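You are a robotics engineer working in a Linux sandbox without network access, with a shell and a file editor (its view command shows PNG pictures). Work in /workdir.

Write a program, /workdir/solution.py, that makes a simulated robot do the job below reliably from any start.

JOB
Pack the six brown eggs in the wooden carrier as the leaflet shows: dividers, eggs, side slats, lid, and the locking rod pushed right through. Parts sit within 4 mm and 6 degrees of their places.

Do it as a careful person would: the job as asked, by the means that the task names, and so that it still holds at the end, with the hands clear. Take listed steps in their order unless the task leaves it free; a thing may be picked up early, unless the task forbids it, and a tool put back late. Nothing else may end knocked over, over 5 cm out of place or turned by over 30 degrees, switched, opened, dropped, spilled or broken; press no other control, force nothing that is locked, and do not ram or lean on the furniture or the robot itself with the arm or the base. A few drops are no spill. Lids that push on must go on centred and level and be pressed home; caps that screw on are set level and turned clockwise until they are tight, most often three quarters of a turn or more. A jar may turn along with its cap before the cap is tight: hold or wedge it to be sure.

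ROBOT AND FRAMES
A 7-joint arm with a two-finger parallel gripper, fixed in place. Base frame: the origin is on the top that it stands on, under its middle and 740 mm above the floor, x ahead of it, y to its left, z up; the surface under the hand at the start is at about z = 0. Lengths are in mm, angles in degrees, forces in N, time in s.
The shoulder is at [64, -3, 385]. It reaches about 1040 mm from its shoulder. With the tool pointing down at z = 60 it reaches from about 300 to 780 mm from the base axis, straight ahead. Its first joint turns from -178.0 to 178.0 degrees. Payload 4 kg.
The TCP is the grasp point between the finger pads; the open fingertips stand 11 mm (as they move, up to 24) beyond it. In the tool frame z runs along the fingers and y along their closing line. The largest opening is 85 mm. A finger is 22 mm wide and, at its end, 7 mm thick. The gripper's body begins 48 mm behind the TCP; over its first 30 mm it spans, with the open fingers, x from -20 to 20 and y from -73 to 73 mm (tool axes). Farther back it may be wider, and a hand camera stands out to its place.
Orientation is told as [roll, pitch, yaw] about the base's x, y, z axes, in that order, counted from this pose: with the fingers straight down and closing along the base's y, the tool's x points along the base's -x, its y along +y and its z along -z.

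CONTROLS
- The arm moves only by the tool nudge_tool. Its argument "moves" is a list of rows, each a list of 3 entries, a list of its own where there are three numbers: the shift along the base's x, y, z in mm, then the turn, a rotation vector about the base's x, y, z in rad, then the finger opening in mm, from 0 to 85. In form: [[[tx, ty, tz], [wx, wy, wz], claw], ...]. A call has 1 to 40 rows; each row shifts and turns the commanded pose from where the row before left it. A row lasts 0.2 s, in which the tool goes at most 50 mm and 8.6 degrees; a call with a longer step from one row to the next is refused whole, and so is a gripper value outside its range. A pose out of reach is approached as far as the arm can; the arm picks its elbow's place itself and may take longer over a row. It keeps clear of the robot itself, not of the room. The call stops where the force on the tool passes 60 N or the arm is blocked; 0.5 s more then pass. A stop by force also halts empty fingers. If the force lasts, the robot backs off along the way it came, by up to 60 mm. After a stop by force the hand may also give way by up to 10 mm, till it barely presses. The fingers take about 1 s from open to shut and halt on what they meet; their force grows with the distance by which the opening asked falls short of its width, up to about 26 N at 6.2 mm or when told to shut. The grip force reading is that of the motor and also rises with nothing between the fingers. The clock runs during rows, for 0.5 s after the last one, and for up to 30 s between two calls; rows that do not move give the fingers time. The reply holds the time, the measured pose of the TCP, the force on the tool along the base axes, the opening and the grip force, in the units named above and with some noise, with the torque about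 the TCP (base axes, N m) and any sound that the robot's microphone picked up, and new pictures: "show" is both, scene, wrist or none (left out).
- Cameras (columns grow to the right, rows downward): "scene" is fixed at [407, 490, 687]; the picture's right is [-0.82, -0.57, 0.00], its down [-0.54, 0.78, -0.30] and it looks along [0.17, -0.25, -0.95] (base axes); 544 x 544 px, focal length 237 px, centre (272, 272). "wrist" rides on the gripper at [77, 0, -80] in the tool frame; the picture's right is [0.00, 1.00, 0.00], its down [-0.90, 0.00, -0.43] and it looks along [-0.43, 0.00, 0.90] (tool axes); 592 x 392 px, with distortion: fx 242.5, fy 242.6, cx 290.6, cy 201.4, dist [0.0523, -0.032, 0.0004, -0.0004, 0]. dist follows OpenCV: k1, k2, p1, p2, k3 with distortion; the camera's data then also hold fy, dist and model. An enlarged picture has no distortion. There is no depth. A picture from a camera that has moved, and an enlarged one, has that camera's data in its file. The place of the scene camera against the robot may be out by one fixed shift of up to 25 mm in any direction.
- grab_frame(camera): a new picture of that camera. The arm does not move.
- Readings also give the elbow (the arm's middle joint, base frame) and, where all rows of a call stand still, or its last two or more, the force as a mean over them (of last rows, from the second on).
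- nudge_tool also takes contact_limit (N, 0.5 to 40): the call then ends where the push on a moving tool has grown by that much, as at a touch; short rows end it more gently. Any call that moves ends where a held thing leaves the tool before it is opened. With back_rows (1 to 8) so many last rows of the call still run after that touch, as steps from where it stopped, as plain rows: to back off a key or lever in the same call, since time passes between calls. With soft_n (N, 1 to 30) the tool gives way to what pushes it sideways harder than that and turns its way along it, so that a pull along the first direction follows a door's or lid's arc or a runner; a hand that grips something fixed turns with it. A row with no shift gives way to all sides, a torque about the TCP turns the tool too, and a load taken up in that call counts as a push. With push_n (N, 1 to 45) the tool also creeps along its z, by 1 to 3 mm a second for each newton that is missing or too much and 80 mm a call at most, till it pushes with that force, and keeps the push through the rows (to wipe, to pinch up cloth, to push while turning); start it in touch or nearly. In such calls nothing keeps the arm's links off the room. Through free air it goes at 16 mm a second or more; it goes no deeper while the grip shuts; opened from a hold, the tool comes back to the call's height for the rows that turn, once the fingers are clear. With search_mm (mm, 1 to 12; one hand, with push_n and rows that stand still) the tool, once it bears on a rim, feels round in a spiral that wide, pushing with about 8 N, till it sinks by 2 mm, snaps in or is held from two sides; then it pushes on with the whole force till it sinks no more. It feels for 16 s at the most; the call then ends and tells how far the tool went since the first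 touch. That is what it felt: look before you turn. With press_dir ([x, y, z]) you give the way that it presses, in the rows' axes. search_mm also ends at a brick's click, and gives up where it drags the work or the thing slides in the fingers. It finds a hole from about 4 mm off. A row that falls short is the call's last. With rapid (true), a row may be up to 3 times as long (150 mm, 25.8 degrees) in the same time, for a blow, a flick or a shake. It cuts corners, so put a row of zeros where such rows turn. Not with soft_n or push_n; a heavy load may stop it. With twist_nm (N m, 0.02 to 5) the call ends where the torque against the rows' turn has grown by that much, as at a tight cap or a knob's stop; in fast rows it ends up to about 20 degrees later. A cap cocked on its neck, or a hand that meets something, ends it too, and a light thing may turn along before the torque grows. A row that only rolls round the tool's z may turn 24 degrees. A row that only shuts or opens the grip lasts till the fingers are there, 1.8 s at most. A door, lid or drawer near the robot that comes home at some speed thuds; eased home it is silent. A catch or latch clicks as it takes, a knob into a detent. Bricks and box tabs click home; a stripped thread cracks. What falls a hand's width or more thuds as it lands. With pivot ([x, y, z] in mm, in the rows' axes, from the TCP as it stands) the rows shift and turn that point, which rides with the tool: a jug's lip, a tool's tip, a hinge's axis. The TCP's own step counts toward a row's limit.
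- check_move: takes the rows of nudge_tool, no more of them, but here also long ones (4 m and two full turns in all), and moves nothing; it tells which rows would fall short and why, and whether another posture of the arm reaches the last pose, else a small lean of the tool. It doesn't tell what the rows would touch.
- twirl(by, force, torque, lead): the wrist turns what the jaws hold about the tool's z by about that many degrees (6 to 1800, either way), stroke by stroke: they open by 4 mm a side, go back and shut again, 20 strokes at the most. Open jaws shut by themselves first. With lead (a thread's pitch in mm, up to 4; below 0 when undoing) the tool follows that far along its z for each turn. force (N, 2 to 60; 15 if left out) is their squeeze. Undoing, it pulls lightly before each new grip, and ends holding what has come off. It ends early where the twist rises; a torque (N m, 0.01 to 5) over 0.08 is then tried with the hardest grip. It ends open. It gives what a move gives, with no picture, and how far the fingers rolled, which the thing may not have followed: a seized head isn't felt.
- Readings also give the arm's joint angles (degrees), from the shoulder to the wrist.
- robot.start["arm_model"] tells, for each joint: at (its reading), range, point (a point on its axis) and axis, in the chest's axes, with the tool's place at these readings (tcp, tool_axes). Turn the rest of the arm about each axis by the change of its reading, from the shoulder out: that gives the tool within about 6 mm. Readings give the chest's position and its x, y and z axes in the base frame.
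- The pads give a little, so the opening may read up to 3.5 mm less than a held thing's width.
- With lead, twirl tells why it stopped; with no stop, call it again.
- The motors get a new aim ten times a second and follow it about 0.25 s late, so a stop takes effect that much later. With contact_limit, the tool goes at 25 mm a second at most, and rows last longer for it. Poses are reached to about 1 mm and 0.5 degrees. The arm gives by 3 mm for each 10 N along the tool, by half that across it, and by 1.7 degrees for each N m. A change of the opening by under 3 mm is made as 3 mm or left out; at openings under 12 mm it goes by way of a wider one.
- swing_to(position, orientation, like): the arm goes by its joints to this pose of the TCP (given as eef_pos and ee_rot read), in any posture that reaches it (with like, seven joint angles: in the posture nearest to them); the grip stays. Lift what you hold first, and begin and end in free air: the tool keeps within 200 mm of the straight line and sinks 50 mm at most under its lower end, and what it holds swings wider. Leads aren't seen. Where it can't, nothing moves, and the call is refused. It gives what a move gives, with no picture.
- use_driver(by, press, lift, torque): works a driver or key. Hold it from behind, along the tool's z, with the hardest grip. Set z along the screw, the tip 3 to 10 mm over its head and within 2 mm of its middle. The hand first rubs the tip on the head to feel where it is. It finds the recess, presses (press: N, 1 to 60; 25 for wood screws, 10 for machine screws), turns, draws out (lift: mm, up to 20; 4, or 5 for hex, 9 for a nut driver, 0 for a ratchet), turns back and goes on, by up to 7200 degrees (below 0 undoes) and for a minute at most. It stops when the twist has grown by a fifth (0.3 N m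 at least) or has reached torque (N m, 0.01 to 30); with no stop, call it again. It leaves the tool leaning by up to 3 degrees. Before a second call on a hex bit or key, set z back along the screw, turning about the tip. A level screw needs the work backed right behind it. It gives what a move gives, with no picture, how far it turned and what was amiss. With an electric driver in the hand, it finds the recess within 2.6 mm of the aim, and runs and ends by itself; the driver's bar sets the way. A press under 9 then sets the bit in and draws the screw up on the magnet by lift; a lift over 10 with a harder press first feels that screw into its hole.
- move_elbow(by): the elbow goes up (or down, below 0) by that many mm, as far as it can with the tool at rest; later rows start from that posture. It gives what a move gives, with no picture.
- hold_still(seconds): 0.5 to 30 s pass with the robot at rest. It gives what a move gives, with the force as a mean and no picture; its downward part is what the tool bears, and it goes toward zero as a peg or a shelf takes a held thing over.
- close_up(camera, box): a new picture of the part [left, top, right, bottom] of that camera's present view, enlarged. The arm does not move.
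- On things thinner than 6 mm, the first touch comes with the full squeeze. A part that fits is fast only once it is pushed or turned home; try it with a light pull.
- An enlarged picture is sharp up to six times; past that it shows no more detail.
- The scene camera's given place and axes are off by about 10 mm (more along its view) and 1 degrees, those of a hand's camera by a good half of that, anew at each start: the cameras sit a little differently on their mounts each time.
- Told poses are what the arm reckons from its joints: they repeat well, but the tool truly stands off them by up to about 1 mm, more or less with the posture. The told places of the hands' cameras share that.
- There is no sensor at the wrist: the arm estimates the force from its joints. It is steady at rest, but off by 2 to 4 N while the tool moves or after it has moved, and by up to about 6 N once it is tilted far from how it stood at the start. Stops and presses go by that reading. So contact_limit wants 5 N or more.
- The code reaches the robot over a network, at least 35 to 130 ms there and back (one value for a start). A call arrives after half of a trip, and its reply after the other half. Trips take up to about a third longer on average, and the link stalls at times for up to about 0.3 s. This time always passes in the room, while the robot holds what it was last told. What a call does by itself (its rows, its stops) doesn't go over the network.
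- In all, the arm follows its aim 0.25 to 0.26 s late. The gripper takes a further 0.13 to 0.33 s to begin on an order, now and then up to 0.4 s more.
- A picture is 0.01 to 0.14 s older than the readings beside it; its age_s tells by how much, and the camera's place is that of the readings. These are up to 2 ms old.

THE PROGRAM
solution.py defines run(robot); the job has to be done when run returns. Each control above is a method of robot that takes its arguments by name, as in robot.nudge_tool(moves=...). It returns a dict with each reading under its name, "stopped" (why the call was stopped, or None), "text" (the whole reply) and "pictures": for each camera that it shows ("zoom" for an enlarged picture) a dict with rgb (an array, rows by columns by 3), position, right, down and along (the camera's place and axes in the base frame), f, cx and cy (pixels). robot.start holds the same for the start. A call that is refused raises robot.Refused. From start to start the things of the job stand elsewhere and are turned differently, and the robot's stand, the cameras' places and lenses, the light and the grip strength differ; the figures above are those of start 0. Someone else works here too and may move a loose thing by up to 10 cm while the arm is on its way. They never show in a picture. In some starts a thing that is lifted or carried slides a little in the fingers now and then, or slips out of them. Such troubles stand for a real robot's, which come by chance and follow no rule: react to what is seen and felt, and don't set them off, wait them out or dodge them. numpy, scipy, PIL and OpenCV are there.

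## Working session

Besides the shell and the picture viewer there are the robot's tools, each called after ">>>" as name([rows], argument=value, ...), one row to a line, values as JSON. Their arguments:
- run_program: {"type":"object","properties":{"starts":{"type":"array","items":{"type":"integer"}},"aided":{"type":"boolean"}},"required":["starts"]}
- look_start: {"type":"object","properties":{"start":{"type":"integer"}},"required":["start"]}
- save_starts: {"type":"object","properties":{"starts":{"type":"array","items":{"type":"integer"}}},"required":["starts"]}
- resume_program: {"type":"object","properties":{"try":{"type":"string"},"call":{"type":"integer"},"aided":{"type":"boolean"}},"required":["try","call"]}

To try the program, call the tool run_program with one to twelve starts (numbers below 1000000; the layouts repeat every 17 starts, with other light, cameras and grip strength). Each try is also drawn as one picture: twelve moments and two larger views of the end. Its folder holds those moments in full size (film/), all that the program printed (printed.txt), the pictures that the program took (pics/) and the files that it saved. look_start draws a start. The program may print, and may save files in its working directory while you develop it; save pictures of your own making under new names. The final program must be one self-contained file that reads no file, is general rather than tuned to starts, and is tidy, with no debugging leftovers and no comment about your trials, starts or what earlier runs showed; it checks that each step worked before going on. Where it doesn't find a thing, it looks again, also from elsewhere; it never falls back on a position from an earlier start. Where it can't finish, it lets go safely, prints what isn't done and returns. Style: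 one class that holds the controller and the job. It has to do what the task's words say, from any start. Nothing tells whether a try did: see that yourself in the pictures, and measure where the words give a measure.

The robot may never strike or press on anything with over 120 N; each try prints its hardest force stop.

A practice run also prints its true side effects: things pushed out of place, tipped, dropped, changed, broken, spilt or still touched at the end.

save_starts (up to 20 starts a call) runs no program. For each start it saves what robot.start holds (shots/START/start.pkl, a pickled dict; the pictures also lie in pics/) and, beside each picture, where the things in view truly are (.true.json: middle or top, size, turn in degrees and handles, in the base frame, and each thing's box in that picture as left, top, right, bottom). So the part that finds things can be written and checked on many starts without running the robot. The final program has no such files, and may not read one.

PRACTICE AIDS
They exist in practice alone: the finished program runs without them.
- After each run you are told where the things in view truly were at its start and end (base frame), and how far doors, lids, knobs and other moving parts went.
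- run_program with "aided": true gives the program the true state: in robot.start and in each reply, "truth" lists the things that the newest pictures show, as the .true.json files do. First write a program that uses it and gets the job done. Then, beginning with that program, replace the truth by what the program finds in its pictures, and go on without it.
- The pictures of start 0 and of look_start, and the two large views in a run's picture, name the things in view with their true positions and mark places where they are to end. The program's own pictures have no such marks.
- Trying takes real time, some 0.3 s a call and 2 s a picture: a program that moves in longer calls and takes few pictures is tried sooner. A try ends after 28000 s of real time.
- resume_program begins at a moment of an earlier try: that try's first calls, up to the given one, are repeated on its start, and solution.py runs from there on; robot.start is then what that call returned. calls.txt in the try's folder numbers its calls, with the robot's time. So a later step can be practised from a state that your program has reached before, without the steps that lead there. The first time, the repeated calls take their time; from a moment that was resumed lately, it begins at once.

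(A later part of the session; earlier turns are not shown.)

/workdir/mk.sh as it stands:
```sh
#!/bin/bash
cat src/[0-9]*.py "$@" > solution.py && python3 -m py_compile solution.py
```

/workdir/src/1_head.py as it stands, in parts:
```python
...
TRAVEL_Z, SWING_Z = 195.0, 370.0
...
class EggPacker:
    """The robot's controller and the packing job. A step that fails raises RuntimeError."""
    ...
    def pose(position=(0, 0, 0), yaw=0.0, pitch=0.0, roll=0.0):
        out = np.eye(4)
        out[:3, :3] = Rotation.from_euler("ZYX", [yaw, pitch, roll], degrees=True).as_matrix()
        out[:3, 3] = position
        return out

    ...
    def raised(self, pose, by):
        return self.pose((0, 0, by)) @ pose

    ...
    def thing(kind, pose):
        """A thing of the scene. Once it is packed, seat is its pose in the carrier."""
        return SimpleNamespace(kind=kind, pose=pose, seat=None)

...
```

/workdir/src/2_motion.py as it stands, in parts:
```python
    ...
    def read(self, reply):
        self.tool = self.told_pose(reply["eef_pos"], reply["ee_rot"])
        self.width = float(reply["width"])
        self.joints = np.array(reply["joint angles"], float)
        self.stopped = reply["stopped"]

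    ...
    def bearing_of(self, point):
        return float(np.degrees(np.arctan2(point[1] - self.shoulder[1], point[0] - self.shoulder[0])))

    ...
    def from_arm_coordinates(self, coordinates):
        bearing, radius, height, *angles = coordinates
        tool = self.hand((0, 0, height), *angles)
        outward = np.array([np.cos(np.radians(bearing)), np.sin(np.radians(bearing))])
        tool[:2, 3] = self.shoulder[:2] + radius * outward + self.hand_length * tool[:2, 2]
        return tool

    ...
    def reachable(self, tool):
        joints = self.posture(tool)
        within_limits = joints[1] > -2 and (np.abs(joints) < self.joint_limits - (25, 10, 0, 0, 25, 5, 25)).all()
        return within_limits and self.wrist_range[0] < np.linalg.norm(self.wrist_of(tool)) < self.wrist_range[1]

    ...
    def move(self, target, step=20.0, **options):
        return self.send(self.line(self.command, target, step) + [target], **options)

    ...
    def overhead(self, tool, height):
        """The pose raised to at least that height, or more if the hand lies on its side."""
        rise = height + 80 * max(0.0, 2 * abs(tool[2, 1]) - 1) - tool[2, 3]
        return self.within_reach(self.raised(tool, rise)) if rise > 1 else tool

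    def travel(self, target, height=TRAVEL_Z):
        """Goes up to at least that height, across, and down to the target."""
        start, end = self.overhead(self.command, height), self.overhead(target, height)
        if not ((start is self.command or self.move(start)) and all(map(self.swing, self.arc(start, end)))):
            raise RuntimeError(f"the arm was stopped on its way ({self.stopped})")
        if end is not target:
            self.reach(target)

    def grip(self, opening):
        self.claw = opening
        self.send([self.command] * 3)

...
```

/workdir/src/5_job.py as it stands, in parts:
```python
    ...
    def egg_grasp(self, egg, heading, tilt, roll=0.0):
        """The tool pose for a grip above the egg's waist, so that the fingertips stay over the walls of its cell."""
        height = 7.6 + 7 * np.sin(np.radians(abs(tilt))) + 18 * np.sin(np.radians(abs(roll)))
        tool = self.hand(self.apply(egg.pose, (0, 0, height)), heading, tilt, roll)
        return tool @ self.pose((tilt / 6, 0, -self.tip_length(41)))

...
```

View /workdir/tmp/m.jpg

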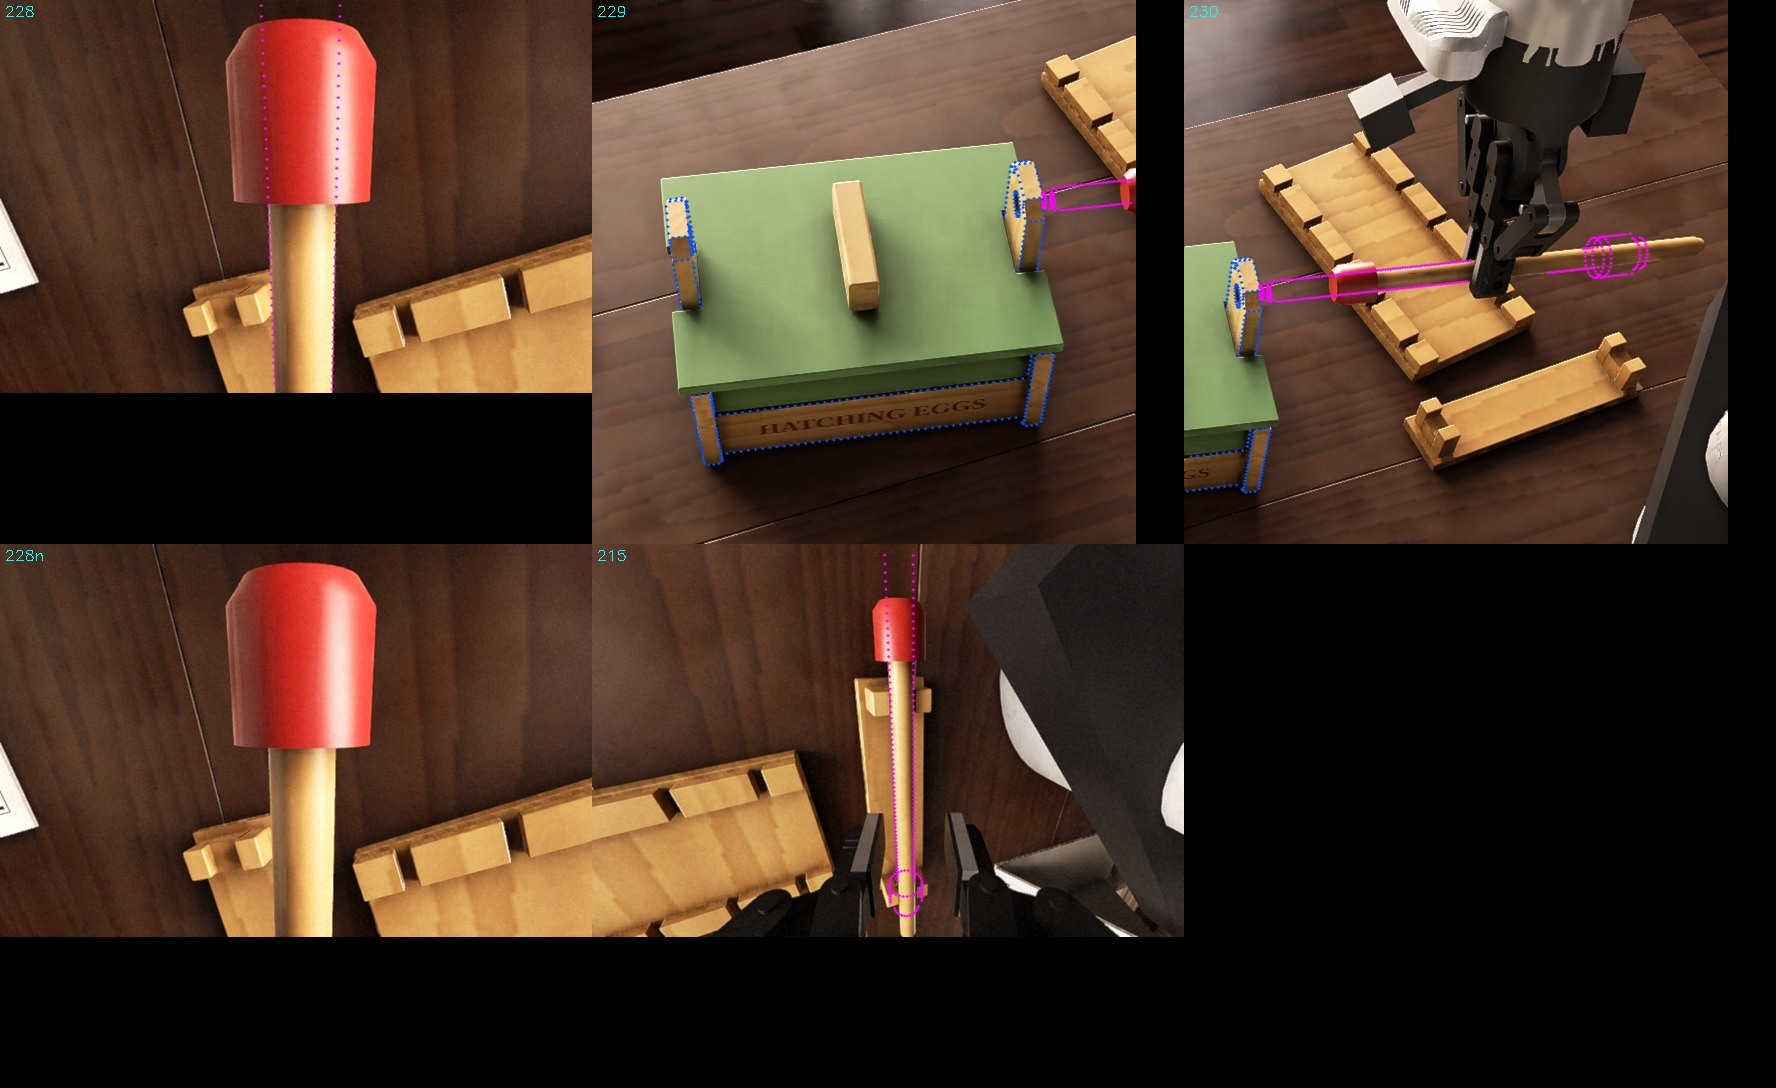

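```bash
cd /workdir
cat > exp_roll.py <<'E'

def run(robot):
    s = EggPacker(robot); s.move(s.overhead(s.command, SWING_Z))
    s.travel(s.from_arm_coordinates((15, 560, 330, 15, 15, 0)))
    eggs = lambda: np.array([t["centre"] for t in robot.nudge_tool(moves=[[[0,0,0],[0,0,0],s.claw]], show="both")["truth"] if t["name"] == "brown egg"] + [[9999] * 3])
    E = eggs()[:-1]; E = E[np.argsort(np.hypot(E[:, 0] - 64, E[:, 1]))]
    far = E[np.argmax(np.linalg.norm(E - E[0], axis=1) * (np.linalg.norm(E - E[0], axis=1) < 155))]; u = (E[0] - far) / np.linalg.norm(E[0] - far); E = E[np.argsort(-E @ u)]
    rng = np.random.default_rng(int(E[0, 0]))
    for k, (p, (d, h, v)) in enumerate(zip(E, [(70, 75, 0), (50, 21, 30), (30, 21, 30), (20, 78, 40), (70, 21, 30), (60, 78, 40)])):
        before = eggs()
        if np.linalg.norm(before - p, axis=1).min() > 3: continue
        egg = s.thing("egg", s.pose(p)); b = s.bearing_of(p)
        tilt = next(t for t in range(0, 45, 2) if s.reachable(s.raised(s.egg_grasp(egg, b, t), 70))); g = s.egg_grasp(egg, b, tilt)
        s.grip(56); s.travel(s.raised(g, 40)); s.move(g, 8); s.grip(28.5); s.move(s.raised(g, h - 9), 8)
        d += rng.uniform(-20, 20) * (k > 1)
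        s.move(s.pose(u * (d - v * 0.2)) @ s.command, 8); a = s.command.copy()
        ok = s.width > 31
        r = robot.nudge_tool(moves=[[list(u * v * 0.2), [0, 0, 0], 28.5 if i < 1 else 60] for i in range(5)] + [[[0, 0, 30], [0, 0, 0], 60]] * 2); s.read(r); s.command = s.tool.copy(); s.claw = 60
        s.travel(s.from_arm_coordinates((15, 560, 330, 15, 15, 0))); robot.hold_still(seconds=6); after = eggs()
        new = [q for q in after if np.linalg.norm(before - q, axis=1).min() > 4]; at = p + u * (d + v * 0.5)
        print("ROLL", k, h, v, ok, [(int(np.linalg.norm((q - at)[:2])), int(q[2])) for q in new])
    print(" \n" * 1500)
E
./mk.sh exp_roll.py
```

```text
(no output)
```

>>> run_program(starts=[2,4,9,11,12,14], aided=true)

```text
start 2: the program ran to its end; ended at 172 s after 87 calls; force stops 0; side effects: none; picture: runs/017_start2/film.png
truly, at the start (base frame, mm): egg carrier middle [503.0, 100.0, 64.0], turned 40.0 degrees; long divider middle [360.0, -98.0, 24.0], turned 71.0 degrees; short divider middle [435.0, -125.0, 24.0], turned 71.0 degrees; side slat middle [322.0, -85.0, 26.0], turned 71.0 degrees; short divider middle [398.0, -112.0, 24.0], turned 71.0 degrees; side slat middle [284.0, -72.0, 26.0], turned 71.0 degrees; brown egg middle [679.0, 211.0, 37.0], turned 42.0 degrees; brown egg middle [735.0, 261.0, 37.0], turned 42.0 degrees; brown egg middle [791.0, 311.0, 37.0], turned 42.0 degrees; brown egg middle [729.0, 155.0, 37.0], turned 42.0 degrees; brown egg middle [785.0, 205.0, 37.0], turned 42.0 degrees; brown egg middle [841.0, 255.0, 37.0], turned 42.0 degrees; carrier lid middle [603.0, 317.0, 15.0], turned 44.0 degrees; locking rod middle [208.0, 0.0, 28.0], turned -42.0 degrees; carrier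 leaflet middle [307.0, 294.0, 133.0], turned 45.0 degrees; egg board middle [760.0, 233.0, 7.0], turned 42.0 degrees
truly, at the end (base frame, mm): egg carrier middle [502.0, 99.0, 64.0], turned 40.0 degrees; long divider middle [360.0, -98.0, 24.0], turned 71.0 degrees; short divider middle [435.0, -125.0, 24.0], turned 71.0 degrees; side slat middle [322.0, -85.0, 26.0], turned 71.0 degrees; short divider middle [398.0, -112.0, 24.0], turned 71.0 degrees; side slat middle [284.0, -72.0, 26.0], turned 71.0 degrees; brown egg middle [610.0, 177.0, 19.0], turned 61.0 degrees; brown egg middle [693.0, 295.0, 27.0], turned 156.0 degrees; brown egg middle [790.0, 284.0, 33.0], turned 141.0 degrees; brown egg middle [656.0, 135.0, 19.0], turned 49.0 degrees; brown egg middle [740.0, 219.0, 33.0], turned 29.0 degrees; brown egg middle [785.0, 211.0, 34.0], turned 28.0 degrees; carrier lid middle [602.0, 317.0, 15.0], turned 44.0 degrees; locking rod middle [208.0, 0.0, 28.0], turned -42.0 degrees; egg board middle [760.0, 233.0, 7.0], turned 42.0 degrees

start 4: the program ran to its end; ended at 174 s after 85 calls; force stops 0; side effects: carrier egg6 on the floor; picture: runs/017_start4/film.png
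truly, at the start (base frame, mm): egg carrier middle [483.0, 117.0, 64.0], turned 29.0 degrees; long divider middle [341.0, -148.0, 24.0], turned 71.0 degrees; short divider middle [417.0, -174.0, 24.0], turned 71.0 degrees; side slat middle [303.0, -136.0, 26.0], turned 71.0 degrees; short divider middle [379.0, -161.0, 24.0], turned 71.0 degrees; side slat middle [265.0, -123.0, 26.0], turned 71.0 degrees; brown egg middle [680.0, 197.0, 37.0], turned 46.0 degrees; brown egg middle [732.0, 251.0, 37.0], turned 46.0 degrees; brown egg middle [785.0, 305.0, 37.0], turned 46.0 degrees; brown egg middle [733.0, 145.0, 37.0], turned 46.0 degrees; brown egg middle [786.0, 199.0, 37.0], turned 46.0 degrees; brown egg middle [838.0, 252.0, 37.0], turned 46.0 degrees; carrier lid middle [634.0, 424.0, 15.0], turned 24.0 degrees; locking rod middle [200.0, -55.0, 28.0], turned -48.0 degrees; carrier leaflet middle [279.0, 254.0, 133.0], turned 51.0 degrees
truly, at the end (base frame, mm): egg carrier middle [483.0, 116.0, 64.0], turned 29.0 degrees; long divider middle [341.0, -148.0, 24.0], turned 71.0 degrees; short divider middle [417.0, -174.0, 24.0], turned 71.0 degrees; side slat middle [303.0, -136.0, 26.0], turned 71.0 degrees; short divider middle [379.0, -161.0, 24.0], turned 71.0 degrees; side slat middle [265.0, -123.0, 26.0], turned 71.0 degrees; brown egg middle [607.0, 176.0, 19.0], turned 78.0 degrees; brown egg middle [576.0, 304.0, 20.0], turned 66.0 degrees; brown egg middle [666.0, 302.0, 19.0], turned -56.0 degrees; brown egg middle [657.0, 124.0, 19.0], turned 10.0 degrees; brown egg middle [679.0, 197.0, 32.0], turned 172.0 degrees; brown egg middle [1328.0, 368.0, -721.0], turned 132.0 degrees; carrier lid middle [634.0, 425.0, 15.0], turned 24.0 degrees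; locking rod middle [200.0, -55.0, 28.0], turned -48.0 degrees; egg board middle [758.0, 225.0, 7.0], turned 46.0 degrees

start 9: the program ran to its end; ended at 172 s after 84 calls; force stops 0; side effects: none; picture: runs/017_start9/film.png
truly, at the start (base frame, mm): egg carrier middle [450.0, 64.0, 64.0], turned 34.0 degrees; long divider middle [363.0, -175.0, 24.0], turned 48.0 degrees; short divider middle [423.0, -228.0, 24.0], turned 48.0 degrees; side slat middle [334.0, -148.0, 26.0], turned 48.0 degrees; short divider middle [393.0, -201.0, 24.0], turned 48.0 degrees; side slat middle [304.0, -121.0, 26.0], turned 48.0 degrees; brown egg middle [658.0, 158.0, 37.0], turned 51.0 degrees; brown egg middle [705.0, 217.0, 37.0], turned 51.0 degrees; brown egg middle [752.0, 275.0, 37.0], turned 51.0 degrees; brown egg middle [716.0, 111.0, 37.0], turned 51.0 degrees; brown egg middle [763.0, 170.0, 37.0], turned 51.0 degrees; brown egg middle [810.0, 228.0, 37.0], turned 51.0 degrees; carrier lid middle [655.0, 364.0, 15.0], turned 39.0 degrees; locking rod middle [226.0, -110.0, 28.0], turned -41.0 degrees; carrier leaflet middle [338.0, 353.0, 133.0], turned 38.0 degrees
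truly, at the end (base frame, mm): egg carrier middle [450.0, 64.0, 64.0], turned 34.0 degrees; long divider middle [363.0, -175.0, 24.0], turned 48.0 degrees; short divider middle [423.0, -228.0, 24.0], turned 48.0 degrees; side slat middle [334.0, -148.0, 26.0], turned 48.0 degrees; short divider middle [393.0, -201.0, 24.0], turned 48.0 degrees; side slat middle [304.0, -121.0, 26.0], turned 48.0 degrees; brown egg middle [593.0, 79.0, 19.0], turned -104.0 degrees; brown egg middle [669.0, 264.0, 19.0], turned -53.0 degrees; brown egg middle [703.0, 222.0, 35.0], turned 70.0 degrees; brown egg middle [722.0, 38.0, 19.0], turned 45.0 degrees; brown egg middle [713.0, 141.0, 34.0], turned 51.0 degrees; brown egg middle [751.0, 219.0, 33.0], turned -53.0 degrees; carrier lid middle [654.0, 364.0, 15.0], turned 39.0 degrees; locking rod middle [226.0, -110.0, 28.0], turned -41.0 degrees; egg board middle [734.0, 193.0, 7.0], turned 51.0 degrees

start 11: the program ran to its end; ended at 178 s after 86 calls; force stops 0; side effects: carrier egg5 on the floor; picture: runs/017_start11/film.png
truly, at the start (base frame, mm): egg carrier middle [495.0, 8.0, 64.0], turned 24.0 degrees; long divider middle [337.0, -190.0, 24.0], turned 56.0 degrees; short divider middle [403.0, -235.0, 24.0], turned 56.0 degrees; side slat middle [304.0, -168.0, 26.0], turned 56.0 degrees; short divider middle [370.0, -213.0, 24.0], turned 56.0 degrees; side slat middle [271.0, -145.0, 26.0], turned 56.0 degrees; brown egg middle [690.0, 117.0, 37.0], turned 57.0 degrees; brown egg middle [730.0, 180.0, 37.0], turned 57.0 degrees; brown egg middle [771.0, 243.0, 37.0], turned 57.0 degrees; brown egg middle [753.0, 76.0, 37.0], turned 57.0 degrees; brown egg middle [793.0, 139.0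, 37.0], turned 57.0 degrees; brown egg middle [834.0, 202.0, 37.0], turned 57.0 degrees; carrier lid middle [621.0, 311.0, 15.0], turned 46.0 degrees; locking rod middle [186.0, -72.0, 28.0], turned -52.0 degrees; slotted board middle [337.0, -190.0, 9.0], turned 56.0 degrees
truly, at the end (base frame, mm): egg carrier middle [494.0, 8.0, 64.0], turned 24.0 degrees; long divider middle [337.0, -190.0, 24.0], turned 56.0 degrees; short divider middle [403.0, -235.0, 24.0], turned 56.0 degrees; side slat middle [304.0, -168.0, 26.0], turned 56.0 degrees; short divider middle [370.0, -213.0, 24.0], turned 56.0 degrees; side slat middle [271.0, -145.0, 26.0], turned 56.0 degrees; brown egg middle [612.0, 30.0, 19.0], turned -179.0 degrees; brown egg middle [689.0, 115.0, 31.0], turned -159.0 degrees; brown egg middle [735.0, 180.0, 33.0], turned 67.0 degrees; brown egg middle [692.0, -25.0, 19.0], turned -47.0 degrees; brown egg middle [818.0, 224.0, 33.0], turned 3.0 degrees; carrier lid middle [621.0, 311.0, 15.0], turned 46.0 degrees; locking rod middle [186.0, -72.0, 28.0], turned -52.0 degrees; egg board middle [762.0, 159.0, 7.0], turned 57.0 degrees

start 12: the program ran to its end; ended at 165 s after 83 calls; force stops 0; side effects: carrier egg1 on the floor; carrier egg4 on the floor; picture: runs/017_start12/film.png
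truly, at the start (base frame, mm): egg carrier middle [468.0, 121.0, 64.0], turned 47.0 degrees; long divider middle [340.0, -176.0, 24.0], turned 59.0 degrees; short divider middle [409.0, -217.0, 24.0], turned 59.0 degrees; side slat middle [305.0, -156.0, 26.0], turned 59.0 degrees; short divider middle [374.0, -196.0, 24.0], turned 59.0 degrees; side slat middle [271.0, -135.0, 26.0], turned 59.0 degrees; brown egg middle [636.0, 167.0, 37.0], turned 45.0 degrees; brown egg middle [689.0, 220.0, 37.0], turned 45.0 degrees; brown egg middle [743.0, 273.0, 37.0], turned 45.0 degrees; brown egg middle [689.0, 114.0, 37.0], turned 45.0 degrees; brown egg middle [742.0, 167.0, 37.0], turned 45.0 degrees; brown egg middle [796.0, 219.0, 37.0], turned 45.0 degrees; carrier lid middle [633.0, 361.0, 15.0], turned 38.0 degrees; locking rod middle [257.0, -40.0, 28.0], turned -45.0 degrees; carrier leaflet middle [268.0, 300.0, 133.0], turned 41.0 degrees
truly, at the end (base frame, mm): egg carrier middle [468.0, 121.0, 64.0], turned 47.0 degrees; long divider middle [340.0, -176.0, 24.0], turned 59.0 degrees; short divider middle [409.0, -217.0, 24.0], turned 59.0 degrees; side slat middle [305.0, -156.0, 26.0], turned 59.0 degrees; short divider middle [374.0, -196.0, 24.0], turned 59.0 degrees; side slat middle [271.0, -135.0, 26.0], turned 59.0 degrees; brown egg middle [631.0, 249.0, 20.0], turned 87.0 degrees; brown egg middle [692.0, 225.0, 34.0], turned 14.0 degrees; brown egg middle [655.0, 148.0, 33.0], turned 174.0 degrees; brown egg middle [745.0, 169.0, 35.0], turned 46.0 degrees; carrier lid middle [633.0, 361.0, 15.0], turned 38.0 degrees; locking rod middle [257.0, -40.0, 28.0], turned -45.0 degrees; egg board middle [715.0, 193.0, 7.0], turned 45.0 degrees

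start 14: the program ran to its end; ended at 174 s after 86 calls; force stops 0; side effects: carrier egg5 on the floor; picture: runs/017_start14/film.png
truly, at the start (base frame, mm): egg carrier middle [480.0, 89.0, 64.0], turned 71.0 degrees; long divider middle [300.0, -210.0, 24.0], turned 55.0 degrees; short divider middle [366.0, -256.0, 24.0], turned 55.0 degrees; side slat middle [267.0, -188.0, 26.0], turned 55.0 degrees; short divider middle [333.0, -233.0, 24.0], turned 55.0 degrees; side slat middle [234.0, -165.0, 26.0], turned 55.0 degrees; brown egg middle [666.0, 166.0, 37.0], turned 55.0 degrees; brown egg middle [709.0, 227.0, 37.0], turned 55.0 degrees; brown egg middle [753.0, 288.0, 37.0], turned 55.0 degrees; brown egg middle [727.0, 122.0, 37.0], turned 55.0 degrees; brown egg middle [771.0, 184.0, 37.0], turned 55.0 degrees; brown egg middle [814.0, 245.0, 37.0], turned 55.0 degrees; carrier lid middle [587.0, 320.0, 15.0], turned 47.0 degrees; locking rod middle [198.0, -43.0, 28.0], turned -56.0 degrees; egg board middle [740.0, 205.0, 7.0], turned 55.0 degrees; slotted board middle [300.0, -210.0, 9.0], turned 55.0 degrees
truly, at the end (base frame, mm): egg carrier middle [480.0, 89.0, 64.0], turned 71.0 degrees; long divider middle [300.0, -210.0, 24.0], turned 55.0 degrees; short divider middle [366.0, -256.0, 24.0], turned 55.0 degrees; side slat middle [267.0, -188.0, 26.0], turned 55.0 degrees; short divider middle [333.0, -233.0, 24.0], turned 55.0 degrees; side slat middle [234.0, -165.0, 26.0], turned 55.0 degrees; brown egg middle [663.0, 97.0, 20.0], turned 88.0 degrees; brown egg middle [722.0, 202.0, 33.0], turned 114.0 degrees; brown egg middle [760.0, 264.0, 33.0], turned 124.0 degrees; brown egg middle [641.0,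 52.0, 19.0], turned 146.0 degrees; brown egg middle [930.0, -546.0, -721.0], turned 7.0 degrees; brown egg middle [725.0, 123.0, 31.0], turned -158.0 degrees; carrier lid middle [587.0, 320.0, 15.0], turned 47.0 degrees; locking rod middle [198.0, -43.0, 28.0], turned -56.0 degrees; egg board middle [740.0, 205.0, 7.0], turned 55.0 degrees
```

```bash
cd /workdir && grep -h ROLL runs/017*/printed.txt | sort | awk '{k=$2" "$3" "$4; $1=$2=$3=$4=""; a[k]=a[k] $0} END{for(k in a) print k, a[k]}' | sed 's/True//g; s/  */ /g' | sort
```

```text
0 75 0 [(21, 19)] [(45, 19)] [(46, 19)] [(48, 19)] [(52, 19)] []
1 21 30 [(33, 19)] [(37, 19), (34, 19)] [(37, 19)] [(38, 20)] [(53, 19)] []
2 21 30 [(150, 20)] [(35, 32)] [(48, 34)] [(56, 27)] [(61, 20)] []
3 78 40 [(34, 33)] [(48, 31)] [(56, 33)] [(723, -721)] [(81, 19), (55, 34)] [(81, 32)]
4 21 30 [(118, 33)] [(16, 35)] [(33, 33), (54, 33)] [(36, 34), (69, 33)] [(56, 33)] [(567, -721)]
5 78 40 [(16, 34)] [(18, 33), (111, 33)] [(22, 35)] [(41, 33), (20, 34)] [(51, 31)] [(83, 19)]
```

```bash
cd /workdir && cat mk.sh && cat var.py && wc -l src/*.py tail.py && cat src/1_head.py
```

```text
#!/bin/bash
cat src/[0-9]*.py "$@" > solution.py && python3 -m py_compile solution.py
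KINDS = ("long", "short", "egg", "slat", "lid", "rod")
ORACLE = False
SEED = 0
DROPS = {}
  315 src/1_head.py
  161 src/2_motion.py
  245 src/3_vision.py
  227 src/4_find.py
  609 src/5_job.py
  100 tail.py
 1657 total
"""Packs six eggs in the wooden carrier: dividers, eggs, side slats, lid and locking rod.

Poses are 4 x 4 matrices in the base frame, in mm. Each part is known by its shape, and is
located by fitting the edges of that shape to pictures of the hand camera.
"""
from contextlib import suppress
from itertools import product
from types import SimpleNamespace

import cv2
import numpy as np
from scipy.linalg import block_diag
from scipy.ndimage import maximum_filter, maximum_filter1d
from scipy.optimize import least_squares
from scipy.spatial.transform import Rotation

# Shapes as boxes (x0, x1, y0, y1, z0, z1), each mirrored in x and y; x runs along the part.
BOXES = {
    "carrier": [(-85, 85, -56.5, 56.5, 0, 12.1), (-85, 85, 56.5, 63.8, 0, 41),
                (85, 95, -70, 70, 0, 41), (85, 95, -56.95, 56.95, 41, 72.3),
                (90.8, 95, 56.95, 62.95, 41, 72.3), (85, 95, 62.95, 70, 41, 72.3),
                (85, 95, -20, 20, 72.3, 120), (85, 95, -11.7, 11.7, 120, 128),
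                (80, 85, 2.5, 6.5, 12.1, 39)],
    "long": [(-84.5, 84.5, -2, 2, 2, 14), (-82.5, 82.5, -2, 2, 0, 2),
             (31.5, 84.5, -2, 2, 14, 26), (33, 82.5, -2, 2, 26, 28),
             (-26.5, 26.5, -2, 2, 14, 26), (-25, 25, -2, 2, 26, 28)],
    "short": [(-55, 55, -2, 2, 14, 26), (-53, 53, -2, 2, 26, 28),
              (2.5, 55, -2, 2, 2, 14), (4, 53, -2, 2, 0, 2)],
    "slat": [(-90, 90, -2.5, 2.5, 0, 31)],
    "lid": [(-84.2, 84.2, -21.2, 21.2, 0, 6), (-100, 100, 21.2, 70, 0, 6),
            (-8, 8, -34.7, 34.7, 6, 30)],
    "rack": [(-50, 50, -100, 100, 0, 10), (32, 48, 3, 37, 10, 18),
             (32, 48, 43, 77, 10, 18), (32, 48, 83, 100, 10, 18)],
    "egg": [(-20.8, 20.8, -11, 11, -17, 13), (-11, 11, -20.8, 20.8, -17, 13),
            (-16, 16, -16, 16, -23, 20), (-9, 9, -9, 9, -28, 28)],
    "rod": [(-91, 115, -6, 6, -6, 6), (-115, -91, -12, 12, -12, 12)],
    "stand": [(-122, 122, -180, 180, 78, 101)],
}
# Each plate's least tilt of the hand and the place of the grip along it.
PLATES = {"long": (12, 3), "short": (22, -15), "slat": (0, 8)}
DIVIDERS, GREEN = ("long", "short"), ("slat", "lid")
NAMES = {"carrier": "carrier", "long": "long divider", "short": "short divider", "egg": "egg",
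         "slat": "side slat", "lid": "lid", "rod": "locking rod"}
COUNTS = {"carrier": 1, "rack": 1, "long": 1, "short": 2, "egg": 6, "slat": 2, "lid": 1, "rod": 1}
LEAST_EVIDENCE = {"carrier": 0.4, "rack": 0.53, "long": 0.55, "short": 0.55, "egg": 0.5, "slat": 0.6, "lid": 0.5, "rod": 0.5}
# How a thing may lie: the height of its middle, its pitch and roll. The first is how it is laid out.
FALLEN_PLATE = [(4, 0, 90), (22, 0, 90), (46, 0, 90), (75, 0, 90), (40, -24, 90), (40, 24, 90),
                (22, 0, 45), (22, 0, -45), (55, 0, 0)]
RESTS = {"carrier": [(64, 0, 0)], "rack": [(9, 0, 0)],
         "long": [(24, 0, 0)] + FALLEN_PLATE, "short": [(24, 0, 0)] + FALLEN_PLATE,
         "slat": [(25.5, 0, 0)] + FALLEN_PLATE, "egg": [(37, 0, 0), (28, 90, 0), (58, 90, 0)],
         "lid": [(15, 0, 0), (50, 0, 0), (87, 0, 0), (130, 0, 0)], "rod": [(28, 0, 0), (9, 2, 0), (88, 0, 0)]}
CELLS = [(x, y) for x in (-57.85, 0.0, 57.85) for y in (-28.85, 28.85)]
FLOOR_Z, CELL_WALL_Z, END_WALL_Z, POST_Z, BORE_Z = 12.1, 41.0, 72.3, 128.0, 110.55
CUP_RADIUS, BORE_RADIUS = 12.45, 6.7
NOTCH_X, GROOVE_Y, BOARD_Z = 29.0, 59.95, 14.0
EGG_RADIUS, EGG_HALF, EGG_TAPER, EGG_WAIST, EGG_SEAT_Z = 20.8, 28.0, 0.11, -3.0, 34.7

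HAND_DOWN = np.diag([1.0, -1.0, -1.0])
READING_ZERO = np.diag([-1.0, 1.0, -1.0])
TRAVEL_Z, SWING_Z = 195.0, 370.0
OPEN = 85.0


class EggPacker:
    """The robot's controller and the packing job. A step that fails raises RuntimeError."""

    def __init__(self, robot):
        self.robot = robot
        self.read(robot.start)
        self.command = self.tool.copy()
        self.claw = OPEN
        self.views = robot.start["pictures"]
        self.mount = self.inv(self.tool) @ self.told_camera(self.views["wrist"])
        self.camera_fix = {"wrist": np.eye(4), "scene": np.eye(4)}
        self.bloom = 0.7
        self.shapes = {kind: self.make_shape(kind) for kind in BOXES}
        self.hand_points = {}
        self.stand = self.thing("stand", self.pose((0, 55, 0)))
        self.things = [self.stand]
        self.carrier = None
        self.held = None
        self.tiles = []
        self.cups = []
        self.egg_trim = np.zeros(2)
        self.measure_arm(robot.start)

    # ---------------------------------------------------------------- geometry

    @staticmethod
    def pose(position=(0, 0, 0), yaw=0.0, pitch=0.0, roll=0.0):
        out = np.eye(4)
        out[:3, :3] = Rotation.from_euler("ZYX", [yaw, pitch, roll], degrees=True).as_matrix()
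        out[:3, 3] = position
        return out

    @staticmethod
    def twist(six):
        """The pose of a shift (mm) and a rotation vector (degrees)."""
        out = np.eye(4)
        out[:3, :3] = Rotation.from_rotvec(six[3:], degrees=True).as_matrix()
        out[:3, 3] = six[:3]
        return out

    @staticmethod
    def turn_of(pose):
        return Rotation.from_matrix(pose[:3, :3]).as_rotvec(degrees=True)

    @staticmethod
    def yaw_of(pose):
        return float(np.degrees(np.arctan2(pose[1, 0], pose[0, 0])))

    @staticmethod
    def lean_of(pose):
        return float(np.degrees(np.arccos(np.clip(pose[2, 2], -1, 1))))

    @staticmethod
    def inv(pose):
        return np.linalg.inv(pose)

    @staticmethod
    def apply(pose, points):
        return np.asarray(points, float) @ pose[:3, :3].T + pose[:3, 3]

    @staticmethod
    def wrap(angle, period=360.0):
        return (angle + period / 2) % period - period / 2

    def difference(self, start, end):
        """The shift and turn, in start's axes, that lead from start to end."""
        change = self.inv(start) @ end
        return np.array([*change[:3, 3], *self.turn_of(change)])

    def raised(self, pose, by):
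        return self.pose((0, 0, by)) @ pose

    def backed(self, tool, by):
        return tool @ self.pose((0, 0, -by))

    def turned(self, pose, turn, about):
        """The pose turned by a rotation vector (degrees) about a point."""
        return self.twist([*about, *turn]) @ self.pose(-np.asarray(about)) @ pose

    @staticmethod
    def turn_between(first, second):
        """The least turn (degrees) that lays one direction on another."""
        return Rotation.align_vectors([second], [first])[0].as_rotvec(degrees=True)

    def hand(self, position, heading, tilt=0.0, roll=0.0):
        """A tool pose: the camera's side faces heading, and the fingers swing that way by tilt."""
        out = self.pose(position, heading, -tilt, roll)
        out[:3, :3] = out[:3, :3] @ HAND_DOWN
        return out

    # ------------------------------------------------------------------ shapes

    @staticmethod
    def thing(kind, pose):
        """A thing of the scene. Once it is packed, seat is its pose in the carrier."""
        return SimpleNamespace(kind=kind, pose=pose, seat=None)

    def corners_of(self, thing):
        return self.apply(thing.pose, self.shapes[thing.kind].corners)

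    def middle_of(self, thing):
        return self.apply(thing.pose, self.shapes[thing.kind].middle)

    @staticmethod
    def mirrored(rows, in_x=True):
        boxes = {(*sorted((sx * x0, sx * x1)), *sorted((sy * y0, sy * y1)), z0, z1)
                 for x0, x1, y0, y1, z0, z1 in rows
                 for sx in ((1, -1) if in_x else (1,)) for sy in (1, -1)}
        return np.array(sorted(boxes), float).reshape(-1, 3, 2)

    @staticmethod
    def box_distance(boxes, points):
        """How far each point is from the nearest box; below 0 inside one."""
        gap = np.maximum(boxes[None, :, :, 0] - points[:, None], points[:, None] - boxes[None, :, :, 1])
        return (np.linalg.norm(np.maximum(gap, 0), axis=2) + np.minimum(gap.max(2), 0)).min(1)

    @staticmethod
    def behind(boxes, points, eye, margin):
        """Which points the boxes, grown by margin, hide from the eye."""
        ray = (eye - points + 1e-7)[:, None]
        first = (boxes[None, :, :, 0] - margin - points[:, None]) / ray
        second = (boxes[None, :, :, 1] + margin - points[:, None]) / ray
        enter, leave = np.minimum(first, second).max(2), np.maximum(first, second).min(2)
        return ((leave > np.maximum(enter, 0)) & (enter < 1)).any(1)

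    @staticmethod
    def circle(centre, radius, axis, count=20):
        angle = (np.arange(count)[:, None] + 0.5) * 2 * np.pi / count
        u, v = np.eye(3)[(axis + 1) % 3], np.eye(3)[(axis + 2) % 3]
        return np.hstack([centre + radius * (np.cos(angle) * u + np.sin(angle) * v),
                          np.cos(angle) * v - np.sin(angle) * u])

    def box_edges(self, boxes, spacing):
        """Rows of point and direction along the outer edges of a union of boxes."""
        rows = []
        for low, high in boxes.transpose(0, 2, 1):
            for axis in range(3):
                count = max(3, int((high - low)[axis] / spacing))
                grid = np.meshgrid((np.arange(count) + 0.7) / (count + 0.4), (0, 1), (0, 1), indexing="ij")
                shares = np.roll(np.array(grid).T.reshape(-1, 3), axis, 1)
                rows.append(np.hstack([low + shares * (high - low), 0 * shares + np.eye(3)[axis]]))
        rows = np.vstack(rows)
        u, v = np.roll(rows[:, 3:], 1, 1), np.roll(rows[:, 3:], 2, 1)
        filled = sum(self.box_distance(boxes, rows[:, :3] + 0.05 * (a * u + b * v)) < 0
                     for a in (1, -1) for b in (1, -1))
        return rows[filled == 1]

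    def make_shape(self, kind):
        """A kind's boxes, its edges, the corners and middle of its bounds, and points inside its body."""
        boxes = self.mirrored(BOXES[kind], in_x=kind != "rod")
        edges = [self.box_edges(boxes, 4.0)]
        if kind == "carrier":
            edges += [self.circle((x, y, FLOOR_Z), CUP_RADIUS, 2) for x, y in CELLS]
            edges += [self.circle((x, 0, BORE_Z), BORE_RADIUS, 0) for x in (-95, -85, 85, 95)]
        low, high = boxes[:, :, 0].min(0), boxes[:, :, 1].max(0)
        random = np.random.default_rng(0)
        cloud = random.uniform(low, high, (5000, 3))
        return SimpleNamespace(boxes=boxes, edges=random.permutation(np.vstack(edges)), high=high,
                               corners=np.array(list(product(*zip(low, high)))), middle=(low + high) / 2,
                               body=cloud[self.box_distance(boxes, cloud) < (-5 if kind == "egg" else -1.5)][:200])

    @staticmethod
    def limb(height, radius, slope, eye):
        """The outline of a body turned about z, as seen from the eye."""
        cosine = (radius + slope * (eye[2] - height)) / max(np.hypot(*eye[:2]), 1e-6)
        rows = []
        for side in (1, -1):
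            angle = np.arctan2(eye[1], eye[0]) + side * np.arccos(np.clip(cosine, -1, 1))
            points = np.column_stack([radius * np.cos(angle), radius * np.sin(angle), height])
            along = np.cross(np.column_stack([np.cos(angle), np.sin(angle), -slope]), eye - points)
            rows.append(np.hstack([points, along / np.linalg.norm(along, axis=1)[:, None]])[abs(cosine) < 1])
        return np.vstack(rows)

    def rod_outline(self, eye):
        x = np.arange(-109.5, 115, 3.0)
        radius = np.where(x < -91, 12.0, np.interp(x, [109, 115], [6, 4]))
        sides = self.limb(x, radius, np.where(x > 109, -1 / 3, 0), np.roll(eye, -1))
        rows = [sides[:, [2, 0, 1, 5, 3, 4]]]
        for place, size, facing in ((115, 4, 1), (-91, 12, 1), (-115, 9.3, -1)):
            rim = self.circle((place, 0, 0), size, 0, 28)
            near_side = rim[:, 1:3] @ eye[1:] > size ** 2
            rows.append(rim[near_side | (facing * (eye[0] - place) > 0)])
        return np.vstack(rows)

    @staticmethod
    def egg_outline(eye, count=72):
        def surface(unit):
            bulge = EGG_RADIUS * (1 - EGG_TAPER * unit[..., 2:])
            return np.concatenate([bulge * unit[..., :2], EGG_HALF * unit[..., 2:]], axis=-1)

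        ahead = eye / np.linalg.norm(eye)
        u, v = np.linalg.svd(ahead[None])[2][1:]
        around = np.linspace(0, 2 * np.pi, count, endpoint=False)[:, None, None]
        rise = np.linspace(-0.7, 0.9, 65)[None, :, None]
        outward = np.cos(around) * u + np.sin(around) * v
        stretch = np.array([EGG_RADIUS, EGG_RADIUS, EGG_HALF])
        unit = (np.cos(rise) * outward + np.sin(rise) * ahead) / stretch
        points = surface(unit / np.linalg.norm(unit, axis=2, keepdims=True))
        spread = (points * outward).sum(2) / ((eye - points) @ ahead)
        rim = points[np.arange(count), spread.argmax(1)]
        along = np.roll(rim, 1, 0) - np.roll(rim, -1, 0)
        return np.hstack([rim, along / np.linalg.norm(along, axis=1)[:, None]])

    def outline(self, kind, eye, most=2000, rim=False):
        """The edges of a shape that an eye, given in the shape's own frame, can see; or only those of its rim."""
        if kind == "egg":
            return self.egg_outline(eye)
        if kind == "rod":
            return self.rod_outline(eye)
        shape = self.shapes[kind]
        edges = shape.edges[:most]
        edges = edges[~self.behind(shape.boxes, edges[:, :3], eye, -0.02)]
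        if rim or kind in GREEN:
            return edges[~self.behind(shape.boxes, edges[:, :3], 2 * edges[:, :3] - eye, -0.02)]
        return edges

    @staticmethod
    def tip_length(opening):
        """How far the fingertips stand beyond the TCP."""
        return 11 + 0.93 * (np.sqrt(57.15 ** 2 - (opening / 2 - 4.9) ** 2) - 43.0)

    def hand_boxes(self, opening):
        half, tip = opening / 2, self.tip_length(opening)
        return self.mirrored([
            (-11, 11, half, half + 7.5, tip - 18, tip), (-11, 11, half, half + 14, tip - 34, tip - 18),
            (-14, 14, half, half + 34, tip - 46, tip - 34), (-20, 20, half, half + 40, -48, tip - 46),
            (-20, 20, -45, 45, -78, -48), (-14, 14, 45, min(65 + half / 3, 74), -78, -48),
            (-38, 38, -38, 38, -170, -78), (-48, 48, -48, 48, -330, -170),
            (-58, -38, -15, 15, -122, -72),
            (65, 100, -13, 13, -109, -74), (38, 85, -46, 46, -170, -138)], in_x=False)

    def gap(self, points, without=None):
        """The least distance, up to 20 mm, between these points and the known things."""
        least = 20.0
        for thing in self.things:
            shape, local = self.shapes[thing.kind], self.apply(self.inv(thing.pose), points)
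            near = (np.abs(local - shape.middle) < shape.high - shape.middle + max(least, 0)).all(1)
            if thing is not without and near.any():
                least = min(least, self.box_distance(shape.boxes, local[near]).min())
        return least

    def clearance(self, tool, opening, without=None, floor=0.0):
        """The least distance between the hand at that pose and the table or a known thing."""
        opening = round(opening)
        if opening not in self.hand_points:
            boxes = self.hand_boxes(opening)
            grid = np.vstack([list(product(*[np.linspace(*ends, int(np.ptp(ends) / 9) + 2) for ends in box])) for box in boxes])
            self.hand_points[opening] = np.vstack([self.box_edges(boxes, 4.0)[:, :3], grid[self.box_distance(boxes, grid) > -0.1]])
        points = self.apply(tool, self.hand_points[opening])
        return min(points[:, 2].min() - floor, self.gap(points, without))
```

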